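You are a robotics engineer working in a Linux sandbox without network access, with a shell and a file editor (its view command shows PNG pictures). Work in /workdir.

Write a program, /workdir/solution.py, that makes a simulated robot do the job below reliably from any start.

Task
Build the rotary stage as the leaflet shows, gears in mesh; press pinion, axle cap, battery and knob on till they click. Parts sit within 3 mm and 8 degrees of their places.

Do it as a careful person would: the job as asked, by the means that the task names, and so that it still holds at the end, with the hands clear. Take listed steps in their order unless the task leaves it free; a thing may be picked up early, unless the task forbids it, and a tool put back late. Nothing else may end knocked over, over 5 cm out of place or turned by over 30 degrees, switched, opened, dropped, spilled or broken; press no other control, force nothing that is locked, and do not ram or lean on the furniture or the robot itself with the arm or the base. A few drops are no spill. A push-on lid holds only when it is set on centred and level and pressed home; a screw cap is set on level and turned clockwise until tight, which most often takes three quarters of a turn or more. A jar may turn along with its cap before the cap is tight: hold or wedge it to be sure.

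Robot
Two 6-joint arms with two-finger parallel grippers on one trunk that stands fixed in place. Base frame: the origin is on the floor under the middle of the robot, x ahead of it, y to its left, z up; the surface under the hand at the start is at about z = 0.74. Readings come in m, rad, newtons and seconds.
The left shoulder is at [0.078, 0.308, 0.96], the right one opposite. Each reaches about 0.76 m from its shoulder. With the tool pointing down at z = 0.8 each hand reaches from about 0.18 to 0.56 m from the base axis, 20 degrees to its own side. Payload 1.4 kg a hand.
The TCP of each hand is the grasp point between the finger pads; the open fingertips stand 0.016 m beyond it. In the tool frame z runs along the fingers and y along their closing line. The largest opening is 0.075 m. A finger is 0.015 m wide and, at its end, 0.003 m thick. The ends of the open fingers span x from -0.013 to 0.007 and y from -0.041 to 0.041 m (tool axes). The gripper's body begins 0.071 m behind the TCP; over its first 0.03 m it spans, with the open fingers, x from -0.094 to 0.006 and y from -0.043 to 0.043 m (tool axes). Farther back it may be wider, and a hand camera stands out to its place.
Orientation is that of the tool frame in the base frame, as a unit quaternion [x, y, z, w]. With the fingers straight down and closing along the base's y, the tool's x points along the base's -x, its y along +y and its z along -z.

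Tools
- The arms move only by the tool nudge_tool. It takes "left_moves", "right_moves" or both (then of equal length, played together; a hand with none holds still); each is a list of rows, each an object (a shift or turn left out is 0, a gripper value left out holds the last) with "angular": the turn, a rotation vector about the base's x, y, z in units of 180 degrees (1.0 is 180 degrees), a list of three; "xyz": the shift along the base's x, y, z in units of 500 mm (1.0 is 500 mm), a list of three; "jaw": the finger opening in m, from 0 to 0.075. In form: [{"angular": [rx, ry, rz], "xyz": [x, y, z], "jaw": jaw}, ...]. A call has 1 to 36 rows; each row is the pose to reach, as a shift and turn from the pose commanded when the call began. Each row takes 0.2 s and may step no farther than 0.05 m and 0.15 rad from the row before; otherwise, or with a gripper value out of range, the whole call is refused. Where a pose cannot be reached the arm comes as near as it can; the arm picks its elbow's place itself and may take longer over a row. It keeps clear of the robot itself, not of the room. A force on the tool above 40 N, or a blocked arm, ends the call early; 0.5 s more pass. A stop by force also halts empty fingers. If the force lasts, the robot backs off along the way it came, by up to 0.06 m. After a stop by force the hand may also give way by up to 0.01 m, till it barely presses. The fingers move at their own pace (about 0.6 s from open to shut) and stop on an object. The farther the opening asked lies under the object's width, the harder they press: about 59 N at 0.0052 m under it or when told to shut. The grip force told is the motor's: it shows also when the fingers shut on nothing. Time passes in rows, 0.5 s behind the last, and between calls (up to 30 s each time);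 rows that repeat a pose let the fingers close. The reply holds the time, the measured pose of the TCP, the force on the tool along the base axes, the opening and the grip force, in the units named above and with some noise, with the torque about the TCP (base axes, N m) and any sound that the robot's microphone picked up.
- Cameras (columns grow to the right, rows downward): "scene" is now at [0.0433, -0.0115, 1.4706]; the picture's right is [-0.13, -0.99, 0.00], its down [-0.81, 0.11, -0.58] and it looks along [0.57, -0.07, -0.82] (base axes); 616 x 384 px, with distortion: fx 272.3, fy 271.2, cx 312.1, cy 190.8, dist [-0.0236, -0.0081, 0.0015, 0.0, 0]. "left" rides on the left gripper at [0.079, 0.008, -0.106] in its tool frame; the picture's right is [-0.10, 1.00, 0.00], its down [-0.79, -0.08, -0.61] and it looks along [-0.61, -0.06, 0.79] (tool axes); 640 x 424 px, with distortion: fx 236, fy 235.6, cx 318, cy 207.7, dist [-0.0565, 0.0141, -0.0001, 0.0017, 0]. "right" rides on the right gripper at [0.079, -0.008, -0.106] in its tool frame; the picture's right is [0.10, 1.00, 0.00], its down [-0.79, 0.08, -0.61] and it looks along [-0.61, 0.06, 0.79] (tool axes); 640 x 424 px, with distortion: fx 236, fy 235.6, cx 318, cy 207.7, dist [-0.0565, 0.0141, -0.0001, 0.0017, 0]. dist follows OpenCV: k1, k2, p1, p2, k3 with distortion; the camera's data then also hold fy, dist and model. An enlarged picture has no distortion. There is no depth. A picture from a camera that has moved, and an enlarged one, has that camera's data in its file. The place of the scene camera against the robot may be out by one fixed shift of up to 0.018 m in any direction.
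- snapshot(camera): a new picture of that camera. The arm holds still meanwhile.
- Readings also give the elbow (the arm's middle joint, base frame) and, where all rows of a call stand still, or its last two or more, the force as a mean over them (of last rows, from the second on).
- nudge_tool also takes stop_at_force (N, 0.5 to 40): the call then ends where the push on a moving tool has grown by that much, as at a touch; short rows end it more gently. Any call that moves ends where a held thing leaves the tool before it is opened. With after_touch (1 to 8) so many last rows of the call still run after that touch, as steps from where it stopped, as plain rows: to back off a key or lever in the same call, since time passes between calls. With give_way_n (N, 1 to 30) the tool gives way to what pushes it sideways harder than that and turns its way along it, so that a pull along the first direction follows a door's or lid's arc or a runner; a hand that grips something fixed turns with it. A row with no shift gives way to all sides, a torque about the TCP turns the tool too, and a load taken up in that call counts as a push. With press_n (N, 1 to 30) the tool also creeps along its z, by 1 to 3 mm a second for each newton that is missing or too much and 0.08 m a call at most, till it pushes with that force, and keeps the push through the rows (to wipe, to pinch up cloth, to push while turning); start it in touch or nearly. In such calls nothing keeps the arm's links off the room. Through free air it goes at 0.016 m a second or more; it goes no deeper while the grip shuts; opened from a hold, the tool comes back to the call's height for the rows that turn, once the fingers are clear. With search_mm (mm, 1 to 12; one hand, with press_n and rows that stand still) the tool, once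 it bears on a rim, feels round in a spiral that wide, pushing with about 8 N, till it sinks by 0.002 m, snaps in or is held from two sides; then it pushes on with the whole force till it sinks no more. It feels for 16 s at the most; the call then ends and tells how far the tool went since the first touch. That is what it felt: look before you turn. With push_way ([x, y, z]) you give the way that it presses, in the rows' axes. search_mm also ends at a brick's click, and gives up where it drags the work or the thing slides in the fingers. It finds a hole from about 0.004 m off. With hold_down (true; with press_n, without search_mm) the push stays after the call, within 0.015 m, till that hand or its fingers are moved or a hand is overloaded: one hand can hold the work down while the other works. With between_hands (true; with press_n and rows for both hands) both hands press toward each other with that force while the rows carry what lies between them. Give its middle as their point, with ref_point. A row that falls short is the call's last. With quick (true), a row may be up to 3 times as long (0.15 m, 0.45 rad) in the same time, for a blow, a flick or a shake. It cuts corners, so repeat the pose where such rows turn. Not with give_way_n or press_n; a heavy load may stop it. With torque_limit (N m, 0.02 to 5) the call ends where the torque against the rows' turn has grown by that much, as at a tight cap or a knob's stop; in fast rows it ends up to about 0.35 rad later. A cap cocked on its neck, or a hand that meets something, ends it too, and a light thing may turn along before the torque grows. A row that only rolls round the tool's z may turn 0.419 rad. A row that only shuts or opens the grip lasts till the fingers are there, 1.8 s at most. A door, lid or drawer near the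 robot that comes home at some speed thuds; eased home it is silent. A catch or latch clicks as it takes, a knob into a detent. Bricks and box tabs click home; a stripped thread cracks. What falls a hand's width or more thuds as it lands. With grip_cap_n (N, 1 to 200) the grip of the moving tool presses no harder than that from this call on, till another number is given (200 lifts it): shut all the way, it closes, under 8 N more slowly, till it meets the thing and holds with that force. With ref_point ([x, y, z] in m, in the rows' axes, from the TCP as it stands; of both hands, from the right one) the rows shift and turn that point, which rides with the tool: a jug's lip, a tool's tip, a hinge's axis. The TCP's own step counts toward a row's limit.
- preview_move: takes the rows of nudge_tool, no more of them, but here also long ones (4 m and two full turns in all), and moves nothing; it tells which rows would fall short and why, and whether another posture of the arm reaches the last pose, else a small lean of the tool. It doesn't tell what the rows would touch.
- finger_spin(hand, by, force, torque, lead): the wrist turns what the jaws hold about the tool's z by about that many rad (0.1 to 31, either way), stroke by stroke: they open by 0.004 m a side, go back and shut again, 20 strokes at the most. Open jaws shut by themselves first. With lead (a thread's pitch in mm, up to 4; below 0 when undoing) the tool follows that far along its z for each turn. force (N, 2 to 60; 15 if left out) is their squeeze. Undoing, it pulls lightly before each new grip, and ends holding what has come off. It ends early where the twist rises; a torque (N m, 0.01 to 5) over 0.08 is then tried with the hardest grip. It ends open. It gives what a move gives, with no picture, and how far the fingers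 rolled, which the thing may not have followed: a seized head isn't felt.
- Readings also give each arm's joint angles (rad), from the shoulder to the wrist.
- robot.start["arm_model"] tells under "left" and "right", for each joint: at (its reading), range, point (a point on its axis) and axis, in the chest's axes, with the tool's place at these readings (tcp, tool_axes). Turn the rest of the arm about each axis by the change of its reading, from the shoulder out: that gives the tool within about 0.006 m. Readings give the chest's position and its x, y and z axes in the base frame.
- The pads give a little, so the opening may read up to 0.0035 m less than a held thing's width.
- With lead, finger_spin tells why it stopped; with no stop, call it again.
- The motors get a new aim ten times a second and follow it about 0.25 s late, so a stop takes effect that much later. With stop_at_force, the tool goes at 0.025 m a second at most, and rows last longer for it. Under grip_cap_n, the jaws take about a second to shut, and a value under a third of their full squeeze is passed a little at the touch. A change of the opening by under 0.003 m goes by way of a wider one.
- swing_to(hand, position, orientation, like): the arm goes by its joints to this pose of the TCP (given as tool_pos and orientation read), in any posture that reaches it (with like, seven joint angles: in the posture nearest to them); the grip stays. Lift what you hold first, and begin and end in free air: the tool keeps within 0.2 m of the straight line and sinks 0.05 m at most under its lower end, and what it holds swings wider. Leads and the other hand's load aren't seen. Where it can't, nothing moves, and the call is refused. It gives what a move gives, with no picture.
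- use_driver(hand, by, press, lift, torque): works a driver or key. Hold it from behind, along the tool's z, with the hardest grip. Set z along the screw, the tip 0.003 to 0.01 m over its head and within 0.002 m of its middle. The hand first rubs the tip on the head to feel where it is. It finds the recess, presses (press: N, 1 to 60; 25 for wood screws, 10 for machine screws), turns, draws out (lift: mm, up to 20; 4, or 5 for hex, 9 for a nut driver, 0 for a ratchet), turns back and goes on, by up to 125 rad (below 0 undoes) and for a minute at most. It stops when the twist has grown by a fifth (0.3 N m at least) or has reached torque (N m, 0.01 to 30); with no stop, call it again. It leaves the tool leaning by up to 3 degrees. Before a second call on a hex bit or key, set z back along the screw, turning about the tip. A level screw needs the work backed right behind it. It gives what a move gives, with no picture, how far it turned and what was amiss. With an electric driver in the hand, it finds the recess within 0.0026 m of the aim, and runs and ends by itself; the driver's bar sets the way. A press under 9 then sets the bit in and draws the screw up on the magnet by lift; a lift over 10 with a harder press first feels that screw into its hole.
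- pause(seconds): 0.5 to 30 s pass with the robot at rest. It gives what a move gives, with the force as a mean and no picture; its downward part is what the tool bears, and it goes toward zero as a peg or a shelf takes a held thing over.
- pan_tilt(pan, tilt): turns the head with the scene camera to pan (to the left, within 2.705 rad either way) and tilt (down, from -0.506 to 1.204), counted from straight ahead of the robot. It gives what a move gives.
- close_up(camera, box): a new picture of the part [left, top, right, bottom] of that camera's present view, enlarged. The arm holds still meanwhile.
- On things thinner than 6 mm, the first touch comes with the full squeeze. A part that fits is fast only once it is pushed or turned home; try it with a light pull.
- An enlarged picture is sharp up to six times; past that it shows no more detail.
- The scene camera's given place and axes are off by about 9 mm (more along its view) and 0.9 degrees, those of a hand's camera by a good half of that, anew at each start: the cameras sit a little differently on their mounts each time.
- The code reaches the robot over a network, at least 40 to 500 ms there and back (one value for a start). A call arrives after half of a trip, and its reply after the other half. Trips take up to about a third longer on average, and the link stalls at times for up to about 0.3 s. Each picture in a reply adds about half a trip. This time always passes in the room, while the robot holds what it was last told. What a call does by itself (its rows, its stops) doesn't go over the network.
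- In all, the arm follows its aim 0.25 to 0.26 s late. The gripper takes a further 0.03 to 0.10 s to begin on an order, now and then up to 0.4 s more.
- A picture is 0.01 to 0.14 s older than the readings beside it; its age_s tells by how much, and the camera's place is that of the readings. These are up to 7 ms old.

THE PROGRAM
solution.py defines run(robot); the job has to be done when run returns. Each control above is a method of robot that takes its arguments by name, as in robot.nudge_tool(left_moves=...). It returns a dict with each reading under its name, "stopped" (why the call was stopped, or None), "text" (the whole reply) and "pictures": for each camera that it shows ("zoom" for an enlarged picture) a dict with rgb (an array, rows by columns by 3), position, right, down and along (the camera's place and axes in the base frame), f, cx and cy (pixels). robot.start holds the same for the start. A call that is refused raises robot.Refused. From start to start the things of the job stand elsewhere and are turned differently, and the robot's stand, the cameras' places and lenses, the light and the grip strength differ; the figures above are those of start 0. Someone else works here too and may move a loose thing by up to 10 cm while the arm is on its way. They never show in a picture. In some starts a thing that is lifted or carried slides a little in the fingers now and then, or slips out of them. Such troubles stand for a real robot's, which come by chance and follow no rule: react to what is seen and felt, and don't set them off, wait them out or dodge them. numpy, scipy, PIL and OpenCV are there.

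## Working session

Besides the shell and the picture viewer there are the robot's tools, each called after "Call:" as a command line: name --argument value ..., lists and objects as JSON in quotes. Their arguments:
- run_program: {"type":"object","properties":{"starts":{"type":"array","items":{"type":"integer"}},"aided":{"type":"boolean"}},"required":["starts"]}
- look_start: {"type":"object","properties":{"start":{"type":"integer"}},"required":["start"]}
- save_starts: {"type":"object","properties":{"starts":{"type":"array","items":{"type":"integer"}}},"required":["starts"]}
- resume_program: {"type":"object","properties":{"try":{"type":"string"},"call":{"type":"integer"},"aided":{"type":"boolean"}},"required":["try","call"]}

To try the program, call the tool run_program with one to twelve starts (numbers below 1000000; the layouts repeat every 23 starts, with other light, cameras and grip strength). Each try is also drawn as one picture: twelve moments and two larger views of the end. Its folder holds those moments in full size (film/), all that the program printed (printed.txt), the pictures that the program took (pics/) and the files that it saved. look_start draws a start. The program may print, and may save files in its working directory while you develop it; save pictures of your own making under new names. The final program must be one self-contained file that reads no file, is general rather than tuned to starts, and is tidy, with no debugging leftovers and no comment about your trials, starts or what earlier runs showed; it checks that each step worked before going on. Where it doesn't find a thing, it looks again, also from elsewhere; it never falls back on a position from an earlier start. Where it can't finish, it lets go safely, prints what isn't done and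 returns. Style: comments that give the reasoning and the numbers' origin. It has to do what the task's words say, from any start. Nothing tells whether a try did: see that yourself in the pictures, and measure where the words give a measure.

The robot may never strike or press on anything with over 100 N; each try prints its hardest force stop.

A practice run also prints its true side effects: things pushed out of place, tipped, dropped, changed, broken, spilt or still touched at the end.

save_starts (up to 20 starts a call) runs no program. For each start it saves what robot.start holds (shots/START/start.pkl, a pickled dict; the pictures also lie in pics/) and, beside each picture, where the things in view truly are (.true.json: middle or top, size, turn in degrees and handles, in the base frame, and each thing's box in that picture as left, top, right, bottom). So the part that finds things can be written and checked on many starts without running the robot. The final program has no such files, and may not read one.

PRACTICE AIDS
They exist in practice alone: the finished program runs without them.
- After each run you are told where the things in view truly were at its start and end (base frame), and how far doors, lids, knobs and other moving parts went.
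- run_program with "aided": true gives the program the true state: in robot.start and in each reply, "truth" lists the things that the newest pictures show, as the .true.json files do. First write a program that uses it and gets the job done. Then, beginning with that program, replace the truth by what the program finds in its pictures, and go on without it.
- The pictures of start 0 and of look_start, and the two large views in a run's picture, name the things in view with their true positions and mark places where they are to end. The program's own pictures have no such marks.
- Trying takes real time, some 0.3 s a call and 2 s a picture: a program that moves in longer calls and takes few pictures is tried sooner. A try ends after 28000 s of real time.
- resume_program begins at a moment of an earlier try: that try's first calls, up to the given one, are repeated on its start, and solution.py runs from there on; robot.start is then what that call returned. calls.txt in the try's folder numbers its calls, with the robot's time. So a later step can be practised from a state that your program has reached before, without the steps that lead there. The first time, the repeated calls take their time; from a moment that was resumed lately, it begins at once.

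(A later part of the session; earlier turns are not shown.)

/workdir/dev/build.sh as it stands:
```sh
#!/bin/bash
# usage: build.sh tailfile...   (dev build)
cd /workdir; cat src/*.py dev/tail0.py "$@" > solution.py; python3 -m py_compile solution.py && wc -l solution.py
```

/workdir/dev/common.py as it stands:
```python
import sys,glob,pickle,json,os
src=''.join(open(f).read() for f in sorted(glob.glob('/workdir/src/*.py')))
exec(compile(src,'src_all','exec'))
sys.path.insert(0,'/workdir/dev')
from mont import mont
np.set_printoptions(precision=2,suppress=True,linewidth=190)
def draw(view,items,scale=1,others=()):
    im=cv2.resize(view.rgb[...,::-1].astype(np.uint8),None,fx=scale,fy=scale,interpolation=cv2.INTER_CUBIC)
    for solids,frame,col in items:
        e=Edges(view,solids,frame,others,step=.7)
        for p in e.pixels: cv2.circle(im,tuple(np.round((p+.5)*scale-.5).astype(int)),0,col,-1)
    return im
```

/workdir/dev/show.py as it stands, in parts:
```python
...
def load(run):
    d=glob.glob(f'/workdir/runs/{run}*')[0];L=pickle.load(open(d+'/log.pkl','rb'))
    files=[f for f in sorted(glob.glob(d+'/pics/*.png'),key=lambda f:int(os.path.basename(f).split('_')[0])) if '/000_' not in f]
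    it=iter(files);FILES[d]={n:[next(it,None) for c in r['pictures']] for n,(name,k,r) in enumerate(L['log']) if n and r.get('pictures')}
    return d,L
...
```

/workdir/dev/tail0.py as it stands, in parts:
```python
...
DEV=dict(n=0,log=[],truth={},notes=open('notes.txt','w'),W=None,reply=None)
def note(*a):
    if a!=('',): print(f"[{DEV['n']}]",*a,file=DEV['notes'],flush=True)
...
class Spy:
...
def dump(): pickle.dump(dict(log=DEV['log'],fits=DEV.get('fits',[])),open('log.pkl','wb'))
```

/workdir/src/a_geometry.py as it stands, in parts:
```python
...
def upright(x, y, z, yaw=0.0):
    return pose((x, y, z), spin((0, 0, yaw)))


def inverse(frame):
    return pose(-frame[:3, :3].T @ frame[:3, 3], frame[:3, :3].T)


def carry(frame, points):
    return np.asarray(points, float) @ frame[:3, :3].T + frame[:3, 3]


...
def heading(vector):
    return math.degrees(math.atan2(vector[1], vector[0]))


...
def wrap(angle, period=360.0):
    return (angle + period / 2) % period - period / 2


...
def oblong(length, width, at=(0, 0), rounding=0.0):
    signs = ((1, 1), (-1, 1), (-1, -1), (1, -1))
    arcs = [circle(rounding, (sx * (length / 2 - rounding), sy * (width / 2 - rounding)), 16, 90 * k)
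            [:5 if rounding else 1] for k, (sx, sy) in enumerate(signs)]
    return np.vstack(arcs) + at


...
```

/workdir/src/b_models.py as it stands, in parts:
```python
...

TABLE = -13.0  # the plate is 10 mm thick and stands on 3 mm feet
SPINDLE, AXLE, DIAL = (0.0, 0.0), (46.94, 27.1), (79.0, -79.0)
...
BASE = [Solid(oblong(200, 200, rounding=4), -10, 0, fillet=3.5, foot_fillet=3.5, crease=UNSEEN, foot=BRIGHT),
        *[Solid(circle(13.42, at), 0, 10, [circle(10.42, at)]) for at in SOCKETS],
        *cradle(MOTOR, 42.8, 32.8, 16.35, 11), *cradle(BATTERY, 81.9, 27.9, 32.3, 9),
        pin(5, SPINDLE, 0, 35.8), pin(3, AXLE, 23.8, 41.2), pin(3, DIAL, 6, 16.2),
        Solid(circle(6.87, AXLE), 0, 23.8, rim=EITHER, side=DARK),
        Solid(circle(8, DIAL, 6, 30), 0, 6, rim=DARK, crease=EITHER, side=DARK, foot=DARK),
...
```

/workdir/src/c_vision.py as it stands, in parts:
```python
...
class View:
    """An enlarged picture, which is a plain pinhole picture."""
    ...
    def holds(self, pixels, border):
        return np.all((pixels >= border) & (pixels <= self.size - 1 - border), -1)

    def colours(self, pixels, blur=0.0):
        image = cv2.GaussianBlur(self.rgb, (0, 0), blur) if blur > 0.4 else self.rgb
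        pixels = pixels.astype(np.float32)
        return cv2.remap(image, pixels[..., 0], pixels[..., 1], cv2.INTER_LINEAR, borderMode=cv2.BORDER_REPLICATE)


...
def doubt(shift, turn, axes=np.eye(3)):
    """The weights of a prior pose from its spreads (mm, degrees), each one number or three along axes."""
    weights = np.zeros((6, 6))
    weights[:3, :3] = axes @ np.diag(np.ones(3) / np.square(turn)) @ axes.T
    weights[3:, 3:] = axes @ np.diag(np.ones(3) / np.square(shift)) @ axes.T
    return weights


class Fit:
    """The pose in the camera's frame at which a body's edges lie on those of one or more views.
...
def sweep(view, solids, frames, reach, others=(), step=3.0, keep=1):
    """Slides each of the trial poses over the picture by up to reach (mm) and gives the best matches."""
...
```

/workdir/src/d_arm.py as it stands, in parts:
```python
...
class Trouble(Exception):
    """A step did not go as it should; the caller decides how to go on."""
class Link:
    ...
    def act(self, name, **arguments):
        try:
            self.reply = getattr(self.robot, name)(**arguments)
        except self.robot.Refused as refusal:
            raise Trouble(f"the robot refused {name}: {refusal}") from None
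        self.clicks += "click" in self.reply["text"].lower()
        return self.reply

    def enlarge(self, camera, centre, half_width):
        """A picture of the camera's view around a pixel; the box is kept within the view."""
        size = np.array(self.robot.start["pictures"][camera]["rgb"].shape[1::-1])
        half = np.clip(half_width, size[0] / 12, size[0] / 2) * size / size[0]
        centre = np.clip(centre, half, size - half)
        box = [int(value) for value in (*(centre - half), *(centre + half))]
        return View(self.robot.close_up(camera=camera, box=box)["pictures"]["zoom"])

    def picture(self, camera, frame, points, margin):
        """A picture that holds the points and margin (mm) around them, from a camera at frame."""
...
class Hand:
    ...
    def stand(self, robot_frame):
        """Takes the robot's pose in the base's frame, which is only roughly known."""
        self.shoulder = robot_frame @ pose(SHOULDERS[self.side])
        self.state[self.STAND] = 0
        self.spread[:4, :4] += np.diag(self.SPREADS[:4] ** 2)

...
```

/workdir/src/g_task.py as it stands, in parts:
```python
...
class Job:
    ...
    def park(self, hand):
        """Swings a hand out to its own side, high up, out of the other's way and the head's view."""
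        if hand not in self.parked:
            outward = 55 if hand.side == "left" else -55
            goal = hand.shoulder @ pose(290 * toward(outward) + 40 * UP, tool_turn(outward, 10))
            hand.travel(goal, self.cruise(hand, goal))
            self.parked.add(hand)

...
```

View /workdir/pics/m.png

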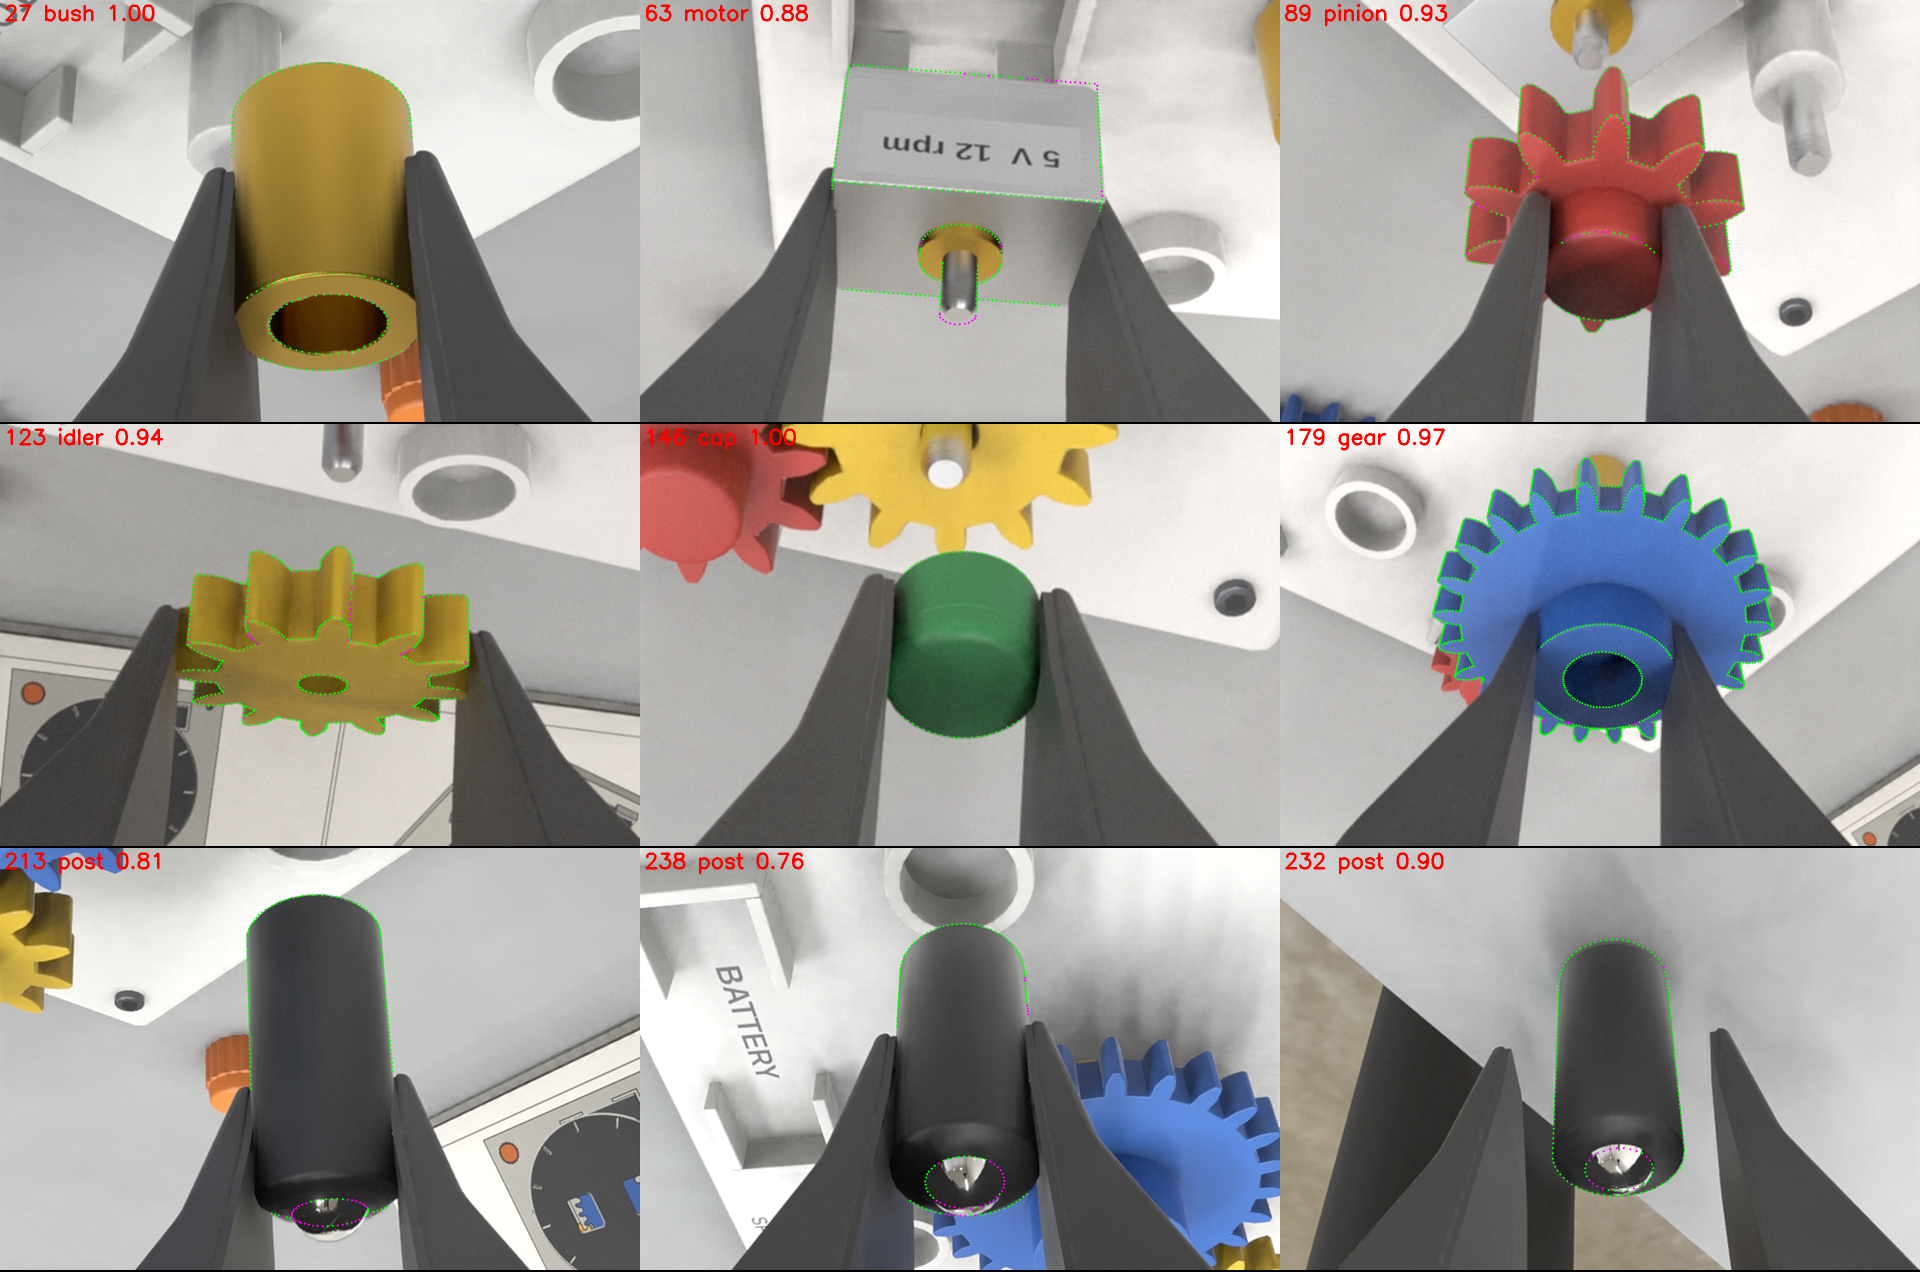

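```bash
cd /workdir && sed -i 's/^TABLE = -13.0  # the plate is 10 mm thick and stands on 3 mm feet/TABLE = -12.0  # the plate is 10 mm thick and stands on 2 mm feet/' src/b_models.py && sed -i 's/753/752/g' dev/tail0.py dev/tail1.py dev/plan_test.py && cat > src/f_scene.py <<'EOF'


# ---------------------------------------------------------------- the view from the head

BENCH = 740.0  # the table's height in the robot's frame, as the robot is told it


class Head:
    """The scene camera. Its pose is taken from the base, so what it finds comes out in the base's frame."""

    def __init__(self, link):
        self.link, self.camera, self.robot_frame = link, None, None

    def look(self, points, margin):
        view = self.link.picture("scene", self.camera, np.atleast_2d(points), margin)
        view.camera = self.camera
        return view

    def bright_squares(self, view):
        """Guesses at the base's pose in the robot's frame: 200 mm squares that are lighter on all sides."""
        grid, guesses = np.arange(-130, 131) * 5.0, []
        for yaw in range(0, 90, 5):
            plane = upright(500, 0, BENCH - TABLE, yaw)
            points = carry(plane, np.stack([*np.meshgrid(grid, grid), np.zeros((len(grid),) * 2)], -1))
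            pixels = view.pixels(carry(inverse(view.camera), points))
            light = np.log(view.colours(pixels).min(-1) + 10) * view.holds(pixels, 0)
            # Strips 160 x 15 mm, centred 10 mm within and 15 mm beyond each side.
            sides = [np.roll(strip, 18 * way, axis) - np.roll(strip, 23 * way, axis) for way in (1, -1)
                     for axis, strip in enumerate((cv2.blur(light, (33, 3)), cv2.blur(light, (3, 33))))]
            score = np.min(sides, 0) * (np.hypot(points[..., 0] - 500, points[..., 1]) < 480)
            best = np.unravel_index(score.argmax(), score.shape)
            guesses.append((score[best], upright(*points[best], yaw)))
        guesses.sort(key=lambda guess: -guess[0])
        return [frame for k, (_, frame) in enumerate(guesses)
                if all(np.linalg.norm(frame[:3, 3] - other[:3, 3]) > 60 for _, other in guesses[:k])][:2]

    def find_base(self, things):
        """Finds the base, turning the head if need be, and from it the poses of camera and robot."""
        pan, tilt = self.link.reply["head pan, tilt"]
        for look in ((pan, tilt), (0.0, 1.0), (0.5, 0.9), (-0.5, 0.9)):
            if look != (pan, tilt):
                self.link.act("pan_tilt", pan=look[0], tilt=look[1])
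            whole = self.link.enlarge("scene", np.zeros(2), math.inf)
            for guess in self.bright_squares(whole):
                view = self.link.picture("scene", whole.camera, guess[None, :3, 3], 135)
                fits = []
                for quarter in range(0, 360, 90):
                    prior = inverse(view.camera) @ guess @ upright(0, 0, 0, quarter)
                    others = [(solids, prior @ frame) for solids, frame in things]
                    _, begin = sweep(view, BASE, [prior @ upright(0, 0, 0, yaw) for yaw in (-4, -2, 0, 2, 4)], 15, others)[0]
                    weights = doubt(20, (1.5, 1.5, 5), prior[:3, :3])
                    fits.append(Fit([view], BASE, prior, weights, prior[:3, 3], (6, 4, 2, 1.5), others, begin))
                fit = max(fits, key=lambda fit: fit.share)
                note("base", [round(fit.share, 2) for fit in fits])  #DBG
                if fit.share > 0.65:
                    base = view.camera @ fit.frame
                    self.camera = inverse(fit.frame)
                    self.robot_frame = inverse(upright(*base[:3, 3], heading(base[:3, 0])))
                    return
        raise Trouble("the base is nowhere to be seen")

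    def tiles(self, length, width):
        """Four pictures that together show an oblong of the table around the base."""
        return [self.look([(*xy, TABLE) for xy in oblong(length / 2, width / 2, at)], 45)
                for at in oblong(length / 2, width / 2)]
EOF
cat > dev/tail2.py <<'EOF'
def run(robot):
    T={t['name']:t for t in robot.start['truth']};b=T['stage base']
    W=DEV['W']=inverse(upright(b['centre'][0]*1e3,b['centre'][1]*1e3,752,b['yaw']))
    robot=Spy(robot);job=Job(robot);head=Head(job.link)
    try:
        for h in job.hands: h.stand(W)
        for h in job.hands: job.park(h)
        head.find_base([])
        d=head.robot_frame@inverse(W);note('err',d[:3,3],heading(d[:3,0]))
        head.tiles(1040,500)
        DEV['log'].append(('info',{},dict(camera=head.camera,W=W)))
    except Exception:
        note(traceback.format_exc());print(traceback.format_exc()[-600:])
    dump()
EOF
dev/build.sh dev/tail2.py; cat > dev/t1.py <<'EOF'
from common import *
for s in range(23):
    S=pickle.load(open(f'../shots/{s}/start.pkl','rb'));v=View(S['pictures']['scene'])
    b=[t for t in json.load(open(f'../shots/{s}/pics/000_scene.true.json'))['things'] if t['name']=='stage base'][0]
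    g=Head(None).bright_squares(v);print(s,[(np.round(f[:2,3]-1e3*np.array(b['centre'][:2])).tolist(),round(wrap(heading(f[:3,0])-b['yaw'],90))) for f in g],end='; ')
EOF
cd dev; python3 t1.py
```

```text
1284 solution.py
0 [([59.0, 51.0], 0), ([20.0, -212.0], -25)]; 1 [([-3.0, 10.0], 0), ([249.0, -55.0], -40)]; 2 [([376.0, 234.0], -35), ([-77.0, 63.0], 30)]; 3 [([7.0, 10.0], 0), ([316.0, -3.0], -20)]; 4 [([37.0, -5.0], 0), ([318.0, 94.0], -45)]; 5 [([12.0, 10.0], 0), ([-93.0, -249.0], -35)]; 6 [([-1.0, -13.0], 5), ([-114.0, -302.0], 30)]; 7 [([27.0, 0.0], 0), ([80.0, -334.0], -10)]; 8 [([5.0, -2.0], 5), ([-104.0, 189.0], -30)]; 9 [([7.0, 30.0], 0), ([381.0, 41.0], 25)]; 10 [([46.0, 44.0], 5), ([17.0, 195.0], 20)]; 11 [([12.0, -10.0], 0), ([411.0, 88.0], -35)]; 12 [([-11.0, -9.0], 5), ([-240.0, 66.0], 10)]; 13 [([3.0, -2.0], 0), ([64.0, 103.0], 20)]; 14 [([-8.0, -15.0], 0), ([18.0, -80.0], 30)]; 15 [([7.0, 10.0], 0), ([-78.0, -319.0], 10)]; 16 [([-3.0, -5.0], 0), ([-158.0, -576.0], -25)]; 17 [([7.0, 0.0], 0), ([-95.0, 467.0], -25)]; 18 [([7.0, 0.0], 0), ([-102.0, -361.0], -25)]; 19 [([33.0, 5.0], -5), ([331.0, 42.0], -20)]; 20 [([7.0, 0.0], 0), ([315.0, 160.0], -45)]; 21 [([7.0, 5.0], 0), ([285.0, 25.0], -20)]; 22 [([7.0, -10.0], 0), ([319.0, 161.0], 20)]; 
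```

```bash
cd /workdir && ls -la . src dev && wc -l src/*.py dev/*.py && cat src/a_geometry.py
```

```text
.:
total 108
drwxr-xr-x  9 agent agent  4096 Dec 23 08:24 .
drwxr-xr-x 22 root  root   4096 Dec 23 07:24 ..
drwxr-xr-x  2 agent agent  4096 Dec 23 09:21 __pycache__
drwxr-xr-x  2 agent agent  4096 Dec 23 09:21 dev
drwxr-xr-x  2 agent agent  4096 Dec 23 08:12 pics
drwxr-xr-x  9 agent agent  4096 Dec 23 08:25 runs
drwxr-xr-x 25 agent agent  4096 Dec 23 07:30 shots
-rw-r--r--  1 agent agent 67042 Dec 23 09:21 solution.py
drwxr-xr-x  2 agent agent  4096 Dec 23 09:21 src
drwxr-xr-x  3 agent agent  4096 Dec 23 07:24 start0

dev:
total 136
drwxr-xr-x 2 agent agent  4096 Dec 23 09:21 .
drwxr-xr-x 9 agent agent  4096 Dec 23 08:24 ..
-rw-r--r-- 1 agent agent  1275 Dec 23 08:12 an6.py
-rw-r--r-- 1 agent agent 28547 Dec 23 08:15 an6b.pkl
-rw-r--r-- 1 agent agent  2631 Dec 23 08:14 an6b.py
-rw-r--r-- 1 agent agent  1590 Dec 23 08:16 an6c.py
-rw-r--r-- 1 agent agent  1593 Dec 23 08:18 an6d.py
-rwxr-xr-x 1 agent agent   170 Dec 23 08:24 build.sh
-rw-r--r-- 1 agent agent  1853 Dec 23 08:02 bundle.py
-rw-r--r-- 1 agent agent  4014 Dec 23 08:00 calbase.py
-rw-r--r-- 1 agent agent  1471 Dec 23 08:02 calbase2.py
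-rw-r--r-- 1 agent agent  1682 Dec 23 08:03 calfing.py
-rw-r--r-- 1 agent agent  3617 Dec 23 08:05 calfing2.py
-rw-r--r-- 1 agent agent  3262 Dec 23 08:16 calfing3.py
-rw-r--r-- 1 agent agent  3286 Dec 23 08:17 calfing4.py
-rw-r--r-- 1 agent agent  3917 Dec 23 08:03 calparts.py
-rw-r--r-- 1 agent agent   603 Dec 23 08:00 common.py
-rw-r--r-- 1 agent agent  1994 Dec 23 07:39 kin.py
-rw-r--r-- 1 agent agent   842 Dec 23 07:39 kin0.py
-rw-r--r-- 1 agent agent  2246 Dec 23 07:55 lib0.py
-rw-r--r-- 1 agent agent   887 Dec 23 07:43 mont.py
-rw-r--r-- 1 agent agent  1572 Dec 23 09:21 plan_test.py
-rw-r--r-- 1 agent agent  1389 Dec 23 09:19 show.py
-rw-r--r-- 1 agent agent   412 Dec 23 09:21 t1.py
-rw-r--r-- 1 agent agent  2334 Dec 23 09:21 tail0.py
-rw-r--r-- 1 agent agent   789 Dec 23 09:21 tail1.py
-rw-r--r-- 1 agent agent   618 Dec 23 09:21 tail2.py
-rw-r--r-- 1 agent agent  2974 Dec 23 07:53 tri0.py

src:
total 84
drwxr-xr-x 2 agent agent  4096 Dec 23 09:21 .
drwxr-xr-x 9 agent agent  4096 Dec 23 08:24 ..
-rw-r--r-- 1 agent agent  9853 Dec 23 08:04 a_geometry.py
-rw-r--r-- 1 agent agent  6299 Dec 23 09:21 b_models.py
-rw-r--r-- 1 agent agent  8837 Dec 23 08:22 c_vision.py
-rw-r--r-- 1 agent agent 15721 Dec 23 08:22 d_arm.py
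-rw-r--r-- 1 agent agent  8698 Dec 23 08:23 e_plan.py
-rw-r--r-- 1 agent agent  3718 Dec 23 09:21 f_scene.py
-rw-r--r-- 1 agent agent 10964 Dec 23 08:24 g_task.py
   212 src/a_geometry.py
   123 src/b_models.py
   165 src/c_vision.py
   297 src/d_arm.py
   151 src/e_plan.py
    65 src/f_scene.py
   223 src/g_task.py
    19 dev/an6.py
    44 dev/an6b.py
    28 dev/an6c.py
    24 dev/an6d.py
    34 dev/bundle.py
    60 dev/calbase.py
    24 dev/calbase2.py
    26 dev/calfing.py
    59 dev/calfing2.py
    56 dev/calfing3.py
    56 dev/calfing4.py
    40 dev/calparts.py
    12 dev/common.py
    38 dev/kin.py
    19 dev/kin0.py
    42 dev/lib0.py
    16 dev/mont.py
    25 dev/plan_test.py
    19 dev/show.py
     5 dev/t1.py
    34 dev/tail0.py
    16 dev/tail1.py
    14 dev/tail2.py
    33 dev/tri0.py
  1979 total
import itertools
import math

import cv2
import numpy as np
from scipy.spatial import ConvexHull
from scipy.spatial.transform import Rotation

# Lengths are in mm and angles in degrees, except where they go to or come from the robot.
# A pose is a 4 x 4 matrix that takes a body's own coordinates to those of its parent frame.

UP = np.array([0.0, 0.0, 1.0])


def pose(shift=(0, 0, 0), turn=None):
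    result = np.eye(4)
    result[:3, 3] = shift
    if turn is not None:
        result[:3, :3] = turn
    return result


def spin(vector):
    """The turn that a rotation vector (degrees) stands for."""
    return cv2.Rodrigues(np.radians(np.asarray(vector, float)))[0]


def spin_of(turn):
    return np.degrees(Rotation.from_matrix(turn[:3, :3]).as_rotvec())


def upright(x, y, z, yaw=0.0):
    return pose((x, y, z), spin((0, 0, yaw)))


def inverse(frame):
    return pose(-frame[:3, :3].T @ frame[:3, 3], frame[:3, :3].T)


def carry(frame, points):
    return np.asarray(points, float) @ frame[:3, :3].T + frame[:3, 3]


def turned(frame, vector, pivot):
    """The frame after a turn about a point of its parent frame."""
    turn = spin(vector)
    return pose(pivot - turn @ pivot, turn) @ frame


def unit(vectors):
    vectors = np.asarray(vectors, float)
    return vectors / np.maximum(np.linalg.norm(vectors, axis=-1, keepdims=True), 1e-9)


def heading(vector):
    return math.degrees(math.atan2(vector[1], vector[0]))


def toward(angle):
    return np.array([math.cos(math.radians(angle)), math.sin(math.radians(angle)), 0.0])


def wrap(angle, period=360.0):
    return (angle + period / 2) % period - period / 2


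def lean(frame):
    """By how many degrees a body's z axis is off its parent's."""
    return math.degrees(math.acos(np.clip(frame[2, 2], -1, 1)))


def levelling(axis, goal=UP):
    """The shortest turn that lays axis on goal."""
    cross = np.cross(axis, goal)
    return unit(cross) * math.degrees(math.atan2(np.linalg.norm(cross), np.dot(axis, goal)))


def circle(radius, at=(0, 0), corners=48, phase=0.0):
    angles = math.radians(phase) + np.arange(corners) * 2 * np.pi / corners
    return np.asarray(at, float) + radius * np.c_[np.cos(angles), np.sin(angles)]


def oblong(length, width, at=(0, 0), rounding=0.0):
    signs = ((1, 1), (-1, 1), (-1, -1), (1, -1))
    arcs = [circle(rounding, (sx * (length / 2 - rounding), sy * (width / 2 - rounding)), 16, 90 * k)
            [:5 if rounding else 1] for k, (sx, sy) in enumerate(signs)]
    return np.vstack(arcs) + at


def toothed(teeth, flank):
    """A gear's outline with a tooth on the x axis; flank lists (radius, half thickness), root to tip."""
    side = np.array([(math.sqrt(r * r - h * h), h) for r, h in flank])
    tooth = np.vstack([side * (1, -1), side[::-1]])
    return np.vstack([tooth @ spin((0, 0, 360 * k / teeth))[:2, :2].T for k in range(teeth)])


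# An edge is sought as a fall in one mix of red, green and blue from inside a face to outside it.
BRIGHT, DARK, EITHER, UNSEEN = "bright", "dark", "either", None
MIXES = {BRIGHT: (.33, .34, .33), DARK: (-.33, -.34, -.33), EITHER: (.33, .34, .33),
         "red": (.8, -.4, -.4), "orange": (.7, -.1, -.6), "yellow": (.45, .35, -.8),
         "green": (-.6, .9, -.3), "blue": (-.65, -.1, .75)}
MIX_NAMES = list(MIXES)
MIX_WEIGHTS = np.array([MIXES[name] for name in MIX_NAMES], np.float32)


class Solid:
    """An outline with holes, drawn upward from z0 to z1.

    rim, crease, foot and side tell how the edges show: the top's edge against what lies behind, the
    top's edge against its own wall, the wall's lower edge, and the wall's upright contour.
    """

    def __init__(self, outline, z0, z1, holes=(), fillet=0.0, foot_fillet=0.0,
                 rim=BRIGHT, crease=BRIGHT, foot=UNSEEN, side=UNSEEN, bore=BRIGHT):
        self.z0, self.z1, self.fillet, self.foot_fillet = z0, z1, fillet, foot_fillet
        self.shows = dict(rim=rim, crease=crease, foot=foot, side=side, bore=bore)
        loops = [outline] + [hole[::-1] for hole in holes]
        self.count = len(outline)
        self.start = np.vstack(loops)
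        self.run = np.vstack([np.roll(loop, -1, 0) - loop for loop in loops])
        self.normal = unit(np.c_[self.run[:, 1], -self.run[:, 0]])
        self.middle = outline.mean(0)
        self.radius = np.linalg.norm(outline - self.middle, axis=1).max()

    def edges(self, eye, step):
        """Rows of (point, direction along the edge, direction out of the face, mix) as seen from eye."""
        lengths = np.linalg.norm(self.run, axis=1)
        ends = np.cumsum(lengths)
        marks = np.arange(step / 2, ends[-1], step)
        k = np.searchsorted(ends, marks)
        flat = self.start[k] + self.run[k] * (1 - (ends[k] - marks) / lengths[k])[:, None]
        zeros = np.zeros(len(k))
        along, out = np.c_[unit(self.run[k]), zeros], np.c_[self.normal[k], zeros]
        faces = np.einsum("ij,ij->i", eye[:2] - self.start, self.normal) > 0
        outer, facing = k < self.count, faces[k]

        def rounded(z, fillet, way):
            # A rounded edge shows where the line of sight grazes it.
            core = np.c_[flat, zeros + z] - fillet * (out + way * UP)
            normal = unit(np.cross(along, core - eye))
            return core + fillet * normal * np.sign(np.einsum("ij,ij->i", normal, out + way * UP))[:, None]

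        top, rows = np.c_[flat, zeros + self.z1], []
        for kind, points, outward, chosen in (
                ("rim", rounded(self.z1, self.fillet, 1), out, outer & ~facing),
                ("crease", top, out, outer & facing), ("bore", top, out, ~outer),
                ("foot", rounded(self.z0, self.foot_fillet, -1), -UP + 0 * out, outer & facing)):
            if self.shows[kind]:
                rows.append(np.c_[points, along, outward, zeros + MIX_NAMES.index(self.shows[kind])][chosen])
        if self.shows["side"]:
            heights = np.arange(self.z0 + self.foot_fillet + step / 2, self.z1 - self.fillet, step)
            for i in np.flatnonzero(faces[:self.count] != np.roll(faces[:self.count], 1)):
                outward = unit(self.normal[i] + self.normal[(i - 1) % self.count])
                rows += [[[*self.start[i], z, *UP, *outward, 0, MIX_NAMES.index(self.shows["side"])]] for z in heights]
        return np.vstack(rows) if rows else np.zeros((0, 10))

    def covers(self, flat):
        """Which points of the plane lie within the outline and in no hole."""
        rise = flat[:, 1:] - self.start[:, 1]
        crossed = (rise >= 0) != (rise >= self.run[:, 1])
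        where = self.start[:, 0] + rise * self.run[:, 0] / np.where(self.run[:, 1] == 0, 1, self.run[:, 1])
        return (crossed & (where > flat[:, :1])).sum(1) % 2 == 1

    def hides(self, points, eye):
        """Which points this solid hides from eye. The first 0.4 mm don't count: edges lie on solids."""
        rays = eye - points
        rise = np.where(np.abs(rays[:, 2]) < 1e-6, 1e-6, rays[:, 2])
        low, high = (self.z0 - points[:, 2]) / rise, (self.z1 - 0.4 * self.fillet - points[:, 2]) / rise
        enter = np.maximum(np.minimum(low, high), (0.4 + self.fillet + self.foot_fillet) / np.linalg.norm(rays, axis=1))
        leave = np.minimum(np.maximum(low, high), 1)
        a, d = points[:, :2] + enter[:, None] * rays[:, :2], (leave - enter)[:, None] * rays[:, :2]
        nearest = np.clip(np.einsum("ij,ij->i", self.middle - a, d) / (np.einsum("ij,ij->i", d, d) + 1e-9), 0, 1)
        hidden = (enter < leave) & (np.linalg.norm(a + nearest[:, None] * d - self.middle, axis=1) < self.radius)
        if hidden.any():
            a, d = a[hidden], d[hidden]
            gx, gy = self.start[:, 0] - a[:, :1], self.start[:, 1] - a[:, 1:]
            skew = d[:, :1] * self.run[:, 1] - d[:, 1:] * self.run[:, 0] + 1e-12
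            on_ray, on_edge = (gx * self.run[:, 1] - gy * self.run[:, 0]) / skew, (gx * d[:, 1:] - gy * d[:, :1]) / skew
            hidden[hidden] = ((on_ray > 0) & (on_ray < 1) & (on_edge >= 0) & (on_edge < 1)).any(1) | self.covers(a)
        return hidden

    def distance(self, points):
        """How far points are from this solid; 0 within it."""
        gap = points[:, None, :2] - self.start
        share = np.clip(np.einsum("ijk,jk->ij", gap, self.run) / np.einsum("jk,jk->j", self.run, self.run), 0, 1)
        aside = np.linalg.norm(gap - share[..., None] * self.run, axis=2).min(1) * ~self.covers(points[:, :2])
        return np.hypot(aside, np.maximum(0, np.maximum(points[:, 2] - self.z1, self.z0 - points[:, 2])))


class Hull:
    """A convex piece of any shape. It hides what lies within margin of it; only its contour shows."""

    def __init__(self, corners, shows=UNSEEN, margin=0.0):
        self.hull, self.shows, self.margin = ConvexHull(corners), shows, margin

    def edges(self, eye, step):
        hull, rows = self.hull, [np.zeros((0, 10))]
        faces = hull.equations[:, :3] @ eye + hull.equations[:, 3] > 0
        for i, k in zip(*np.nonzero(faces[:, None] & ~faces[hull.neighbors] & bool(self.shows))):
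            a, b = hull.points[np.delete(hull.simplices[i], k)]
            marks = np.arange(step / 2, np.linalg.norm(b - a), step)[:, None]
            rest = np.r_[unit(b - a), unit(a - hull.points.mean(0)), MIX_NAMES.index(self.shows)]
            rows.append(np.c_[a + marks * unit(b - a), rest + 0 * marks])
        return np.vstack(rows)

    def hides(self, points, eye):
        normals, offsets = self.hull.equations[:, :3], self.hull.equations[:, 3] - self.margin
        height, slope = points @ normals.T + offsets, (eye - points) @ normals.T + 1e-9
        crossing = -height / slope
        enter = np.maximum(np.where(slope < 0, crossing, 0).max(1), 0)
        leave = np.minimum(np.where(slope > 0, crossing, 1).min(1), 1)
        return (leave - enter) * np.linalg.norm(eye - points, axis=1) > 0.5
```

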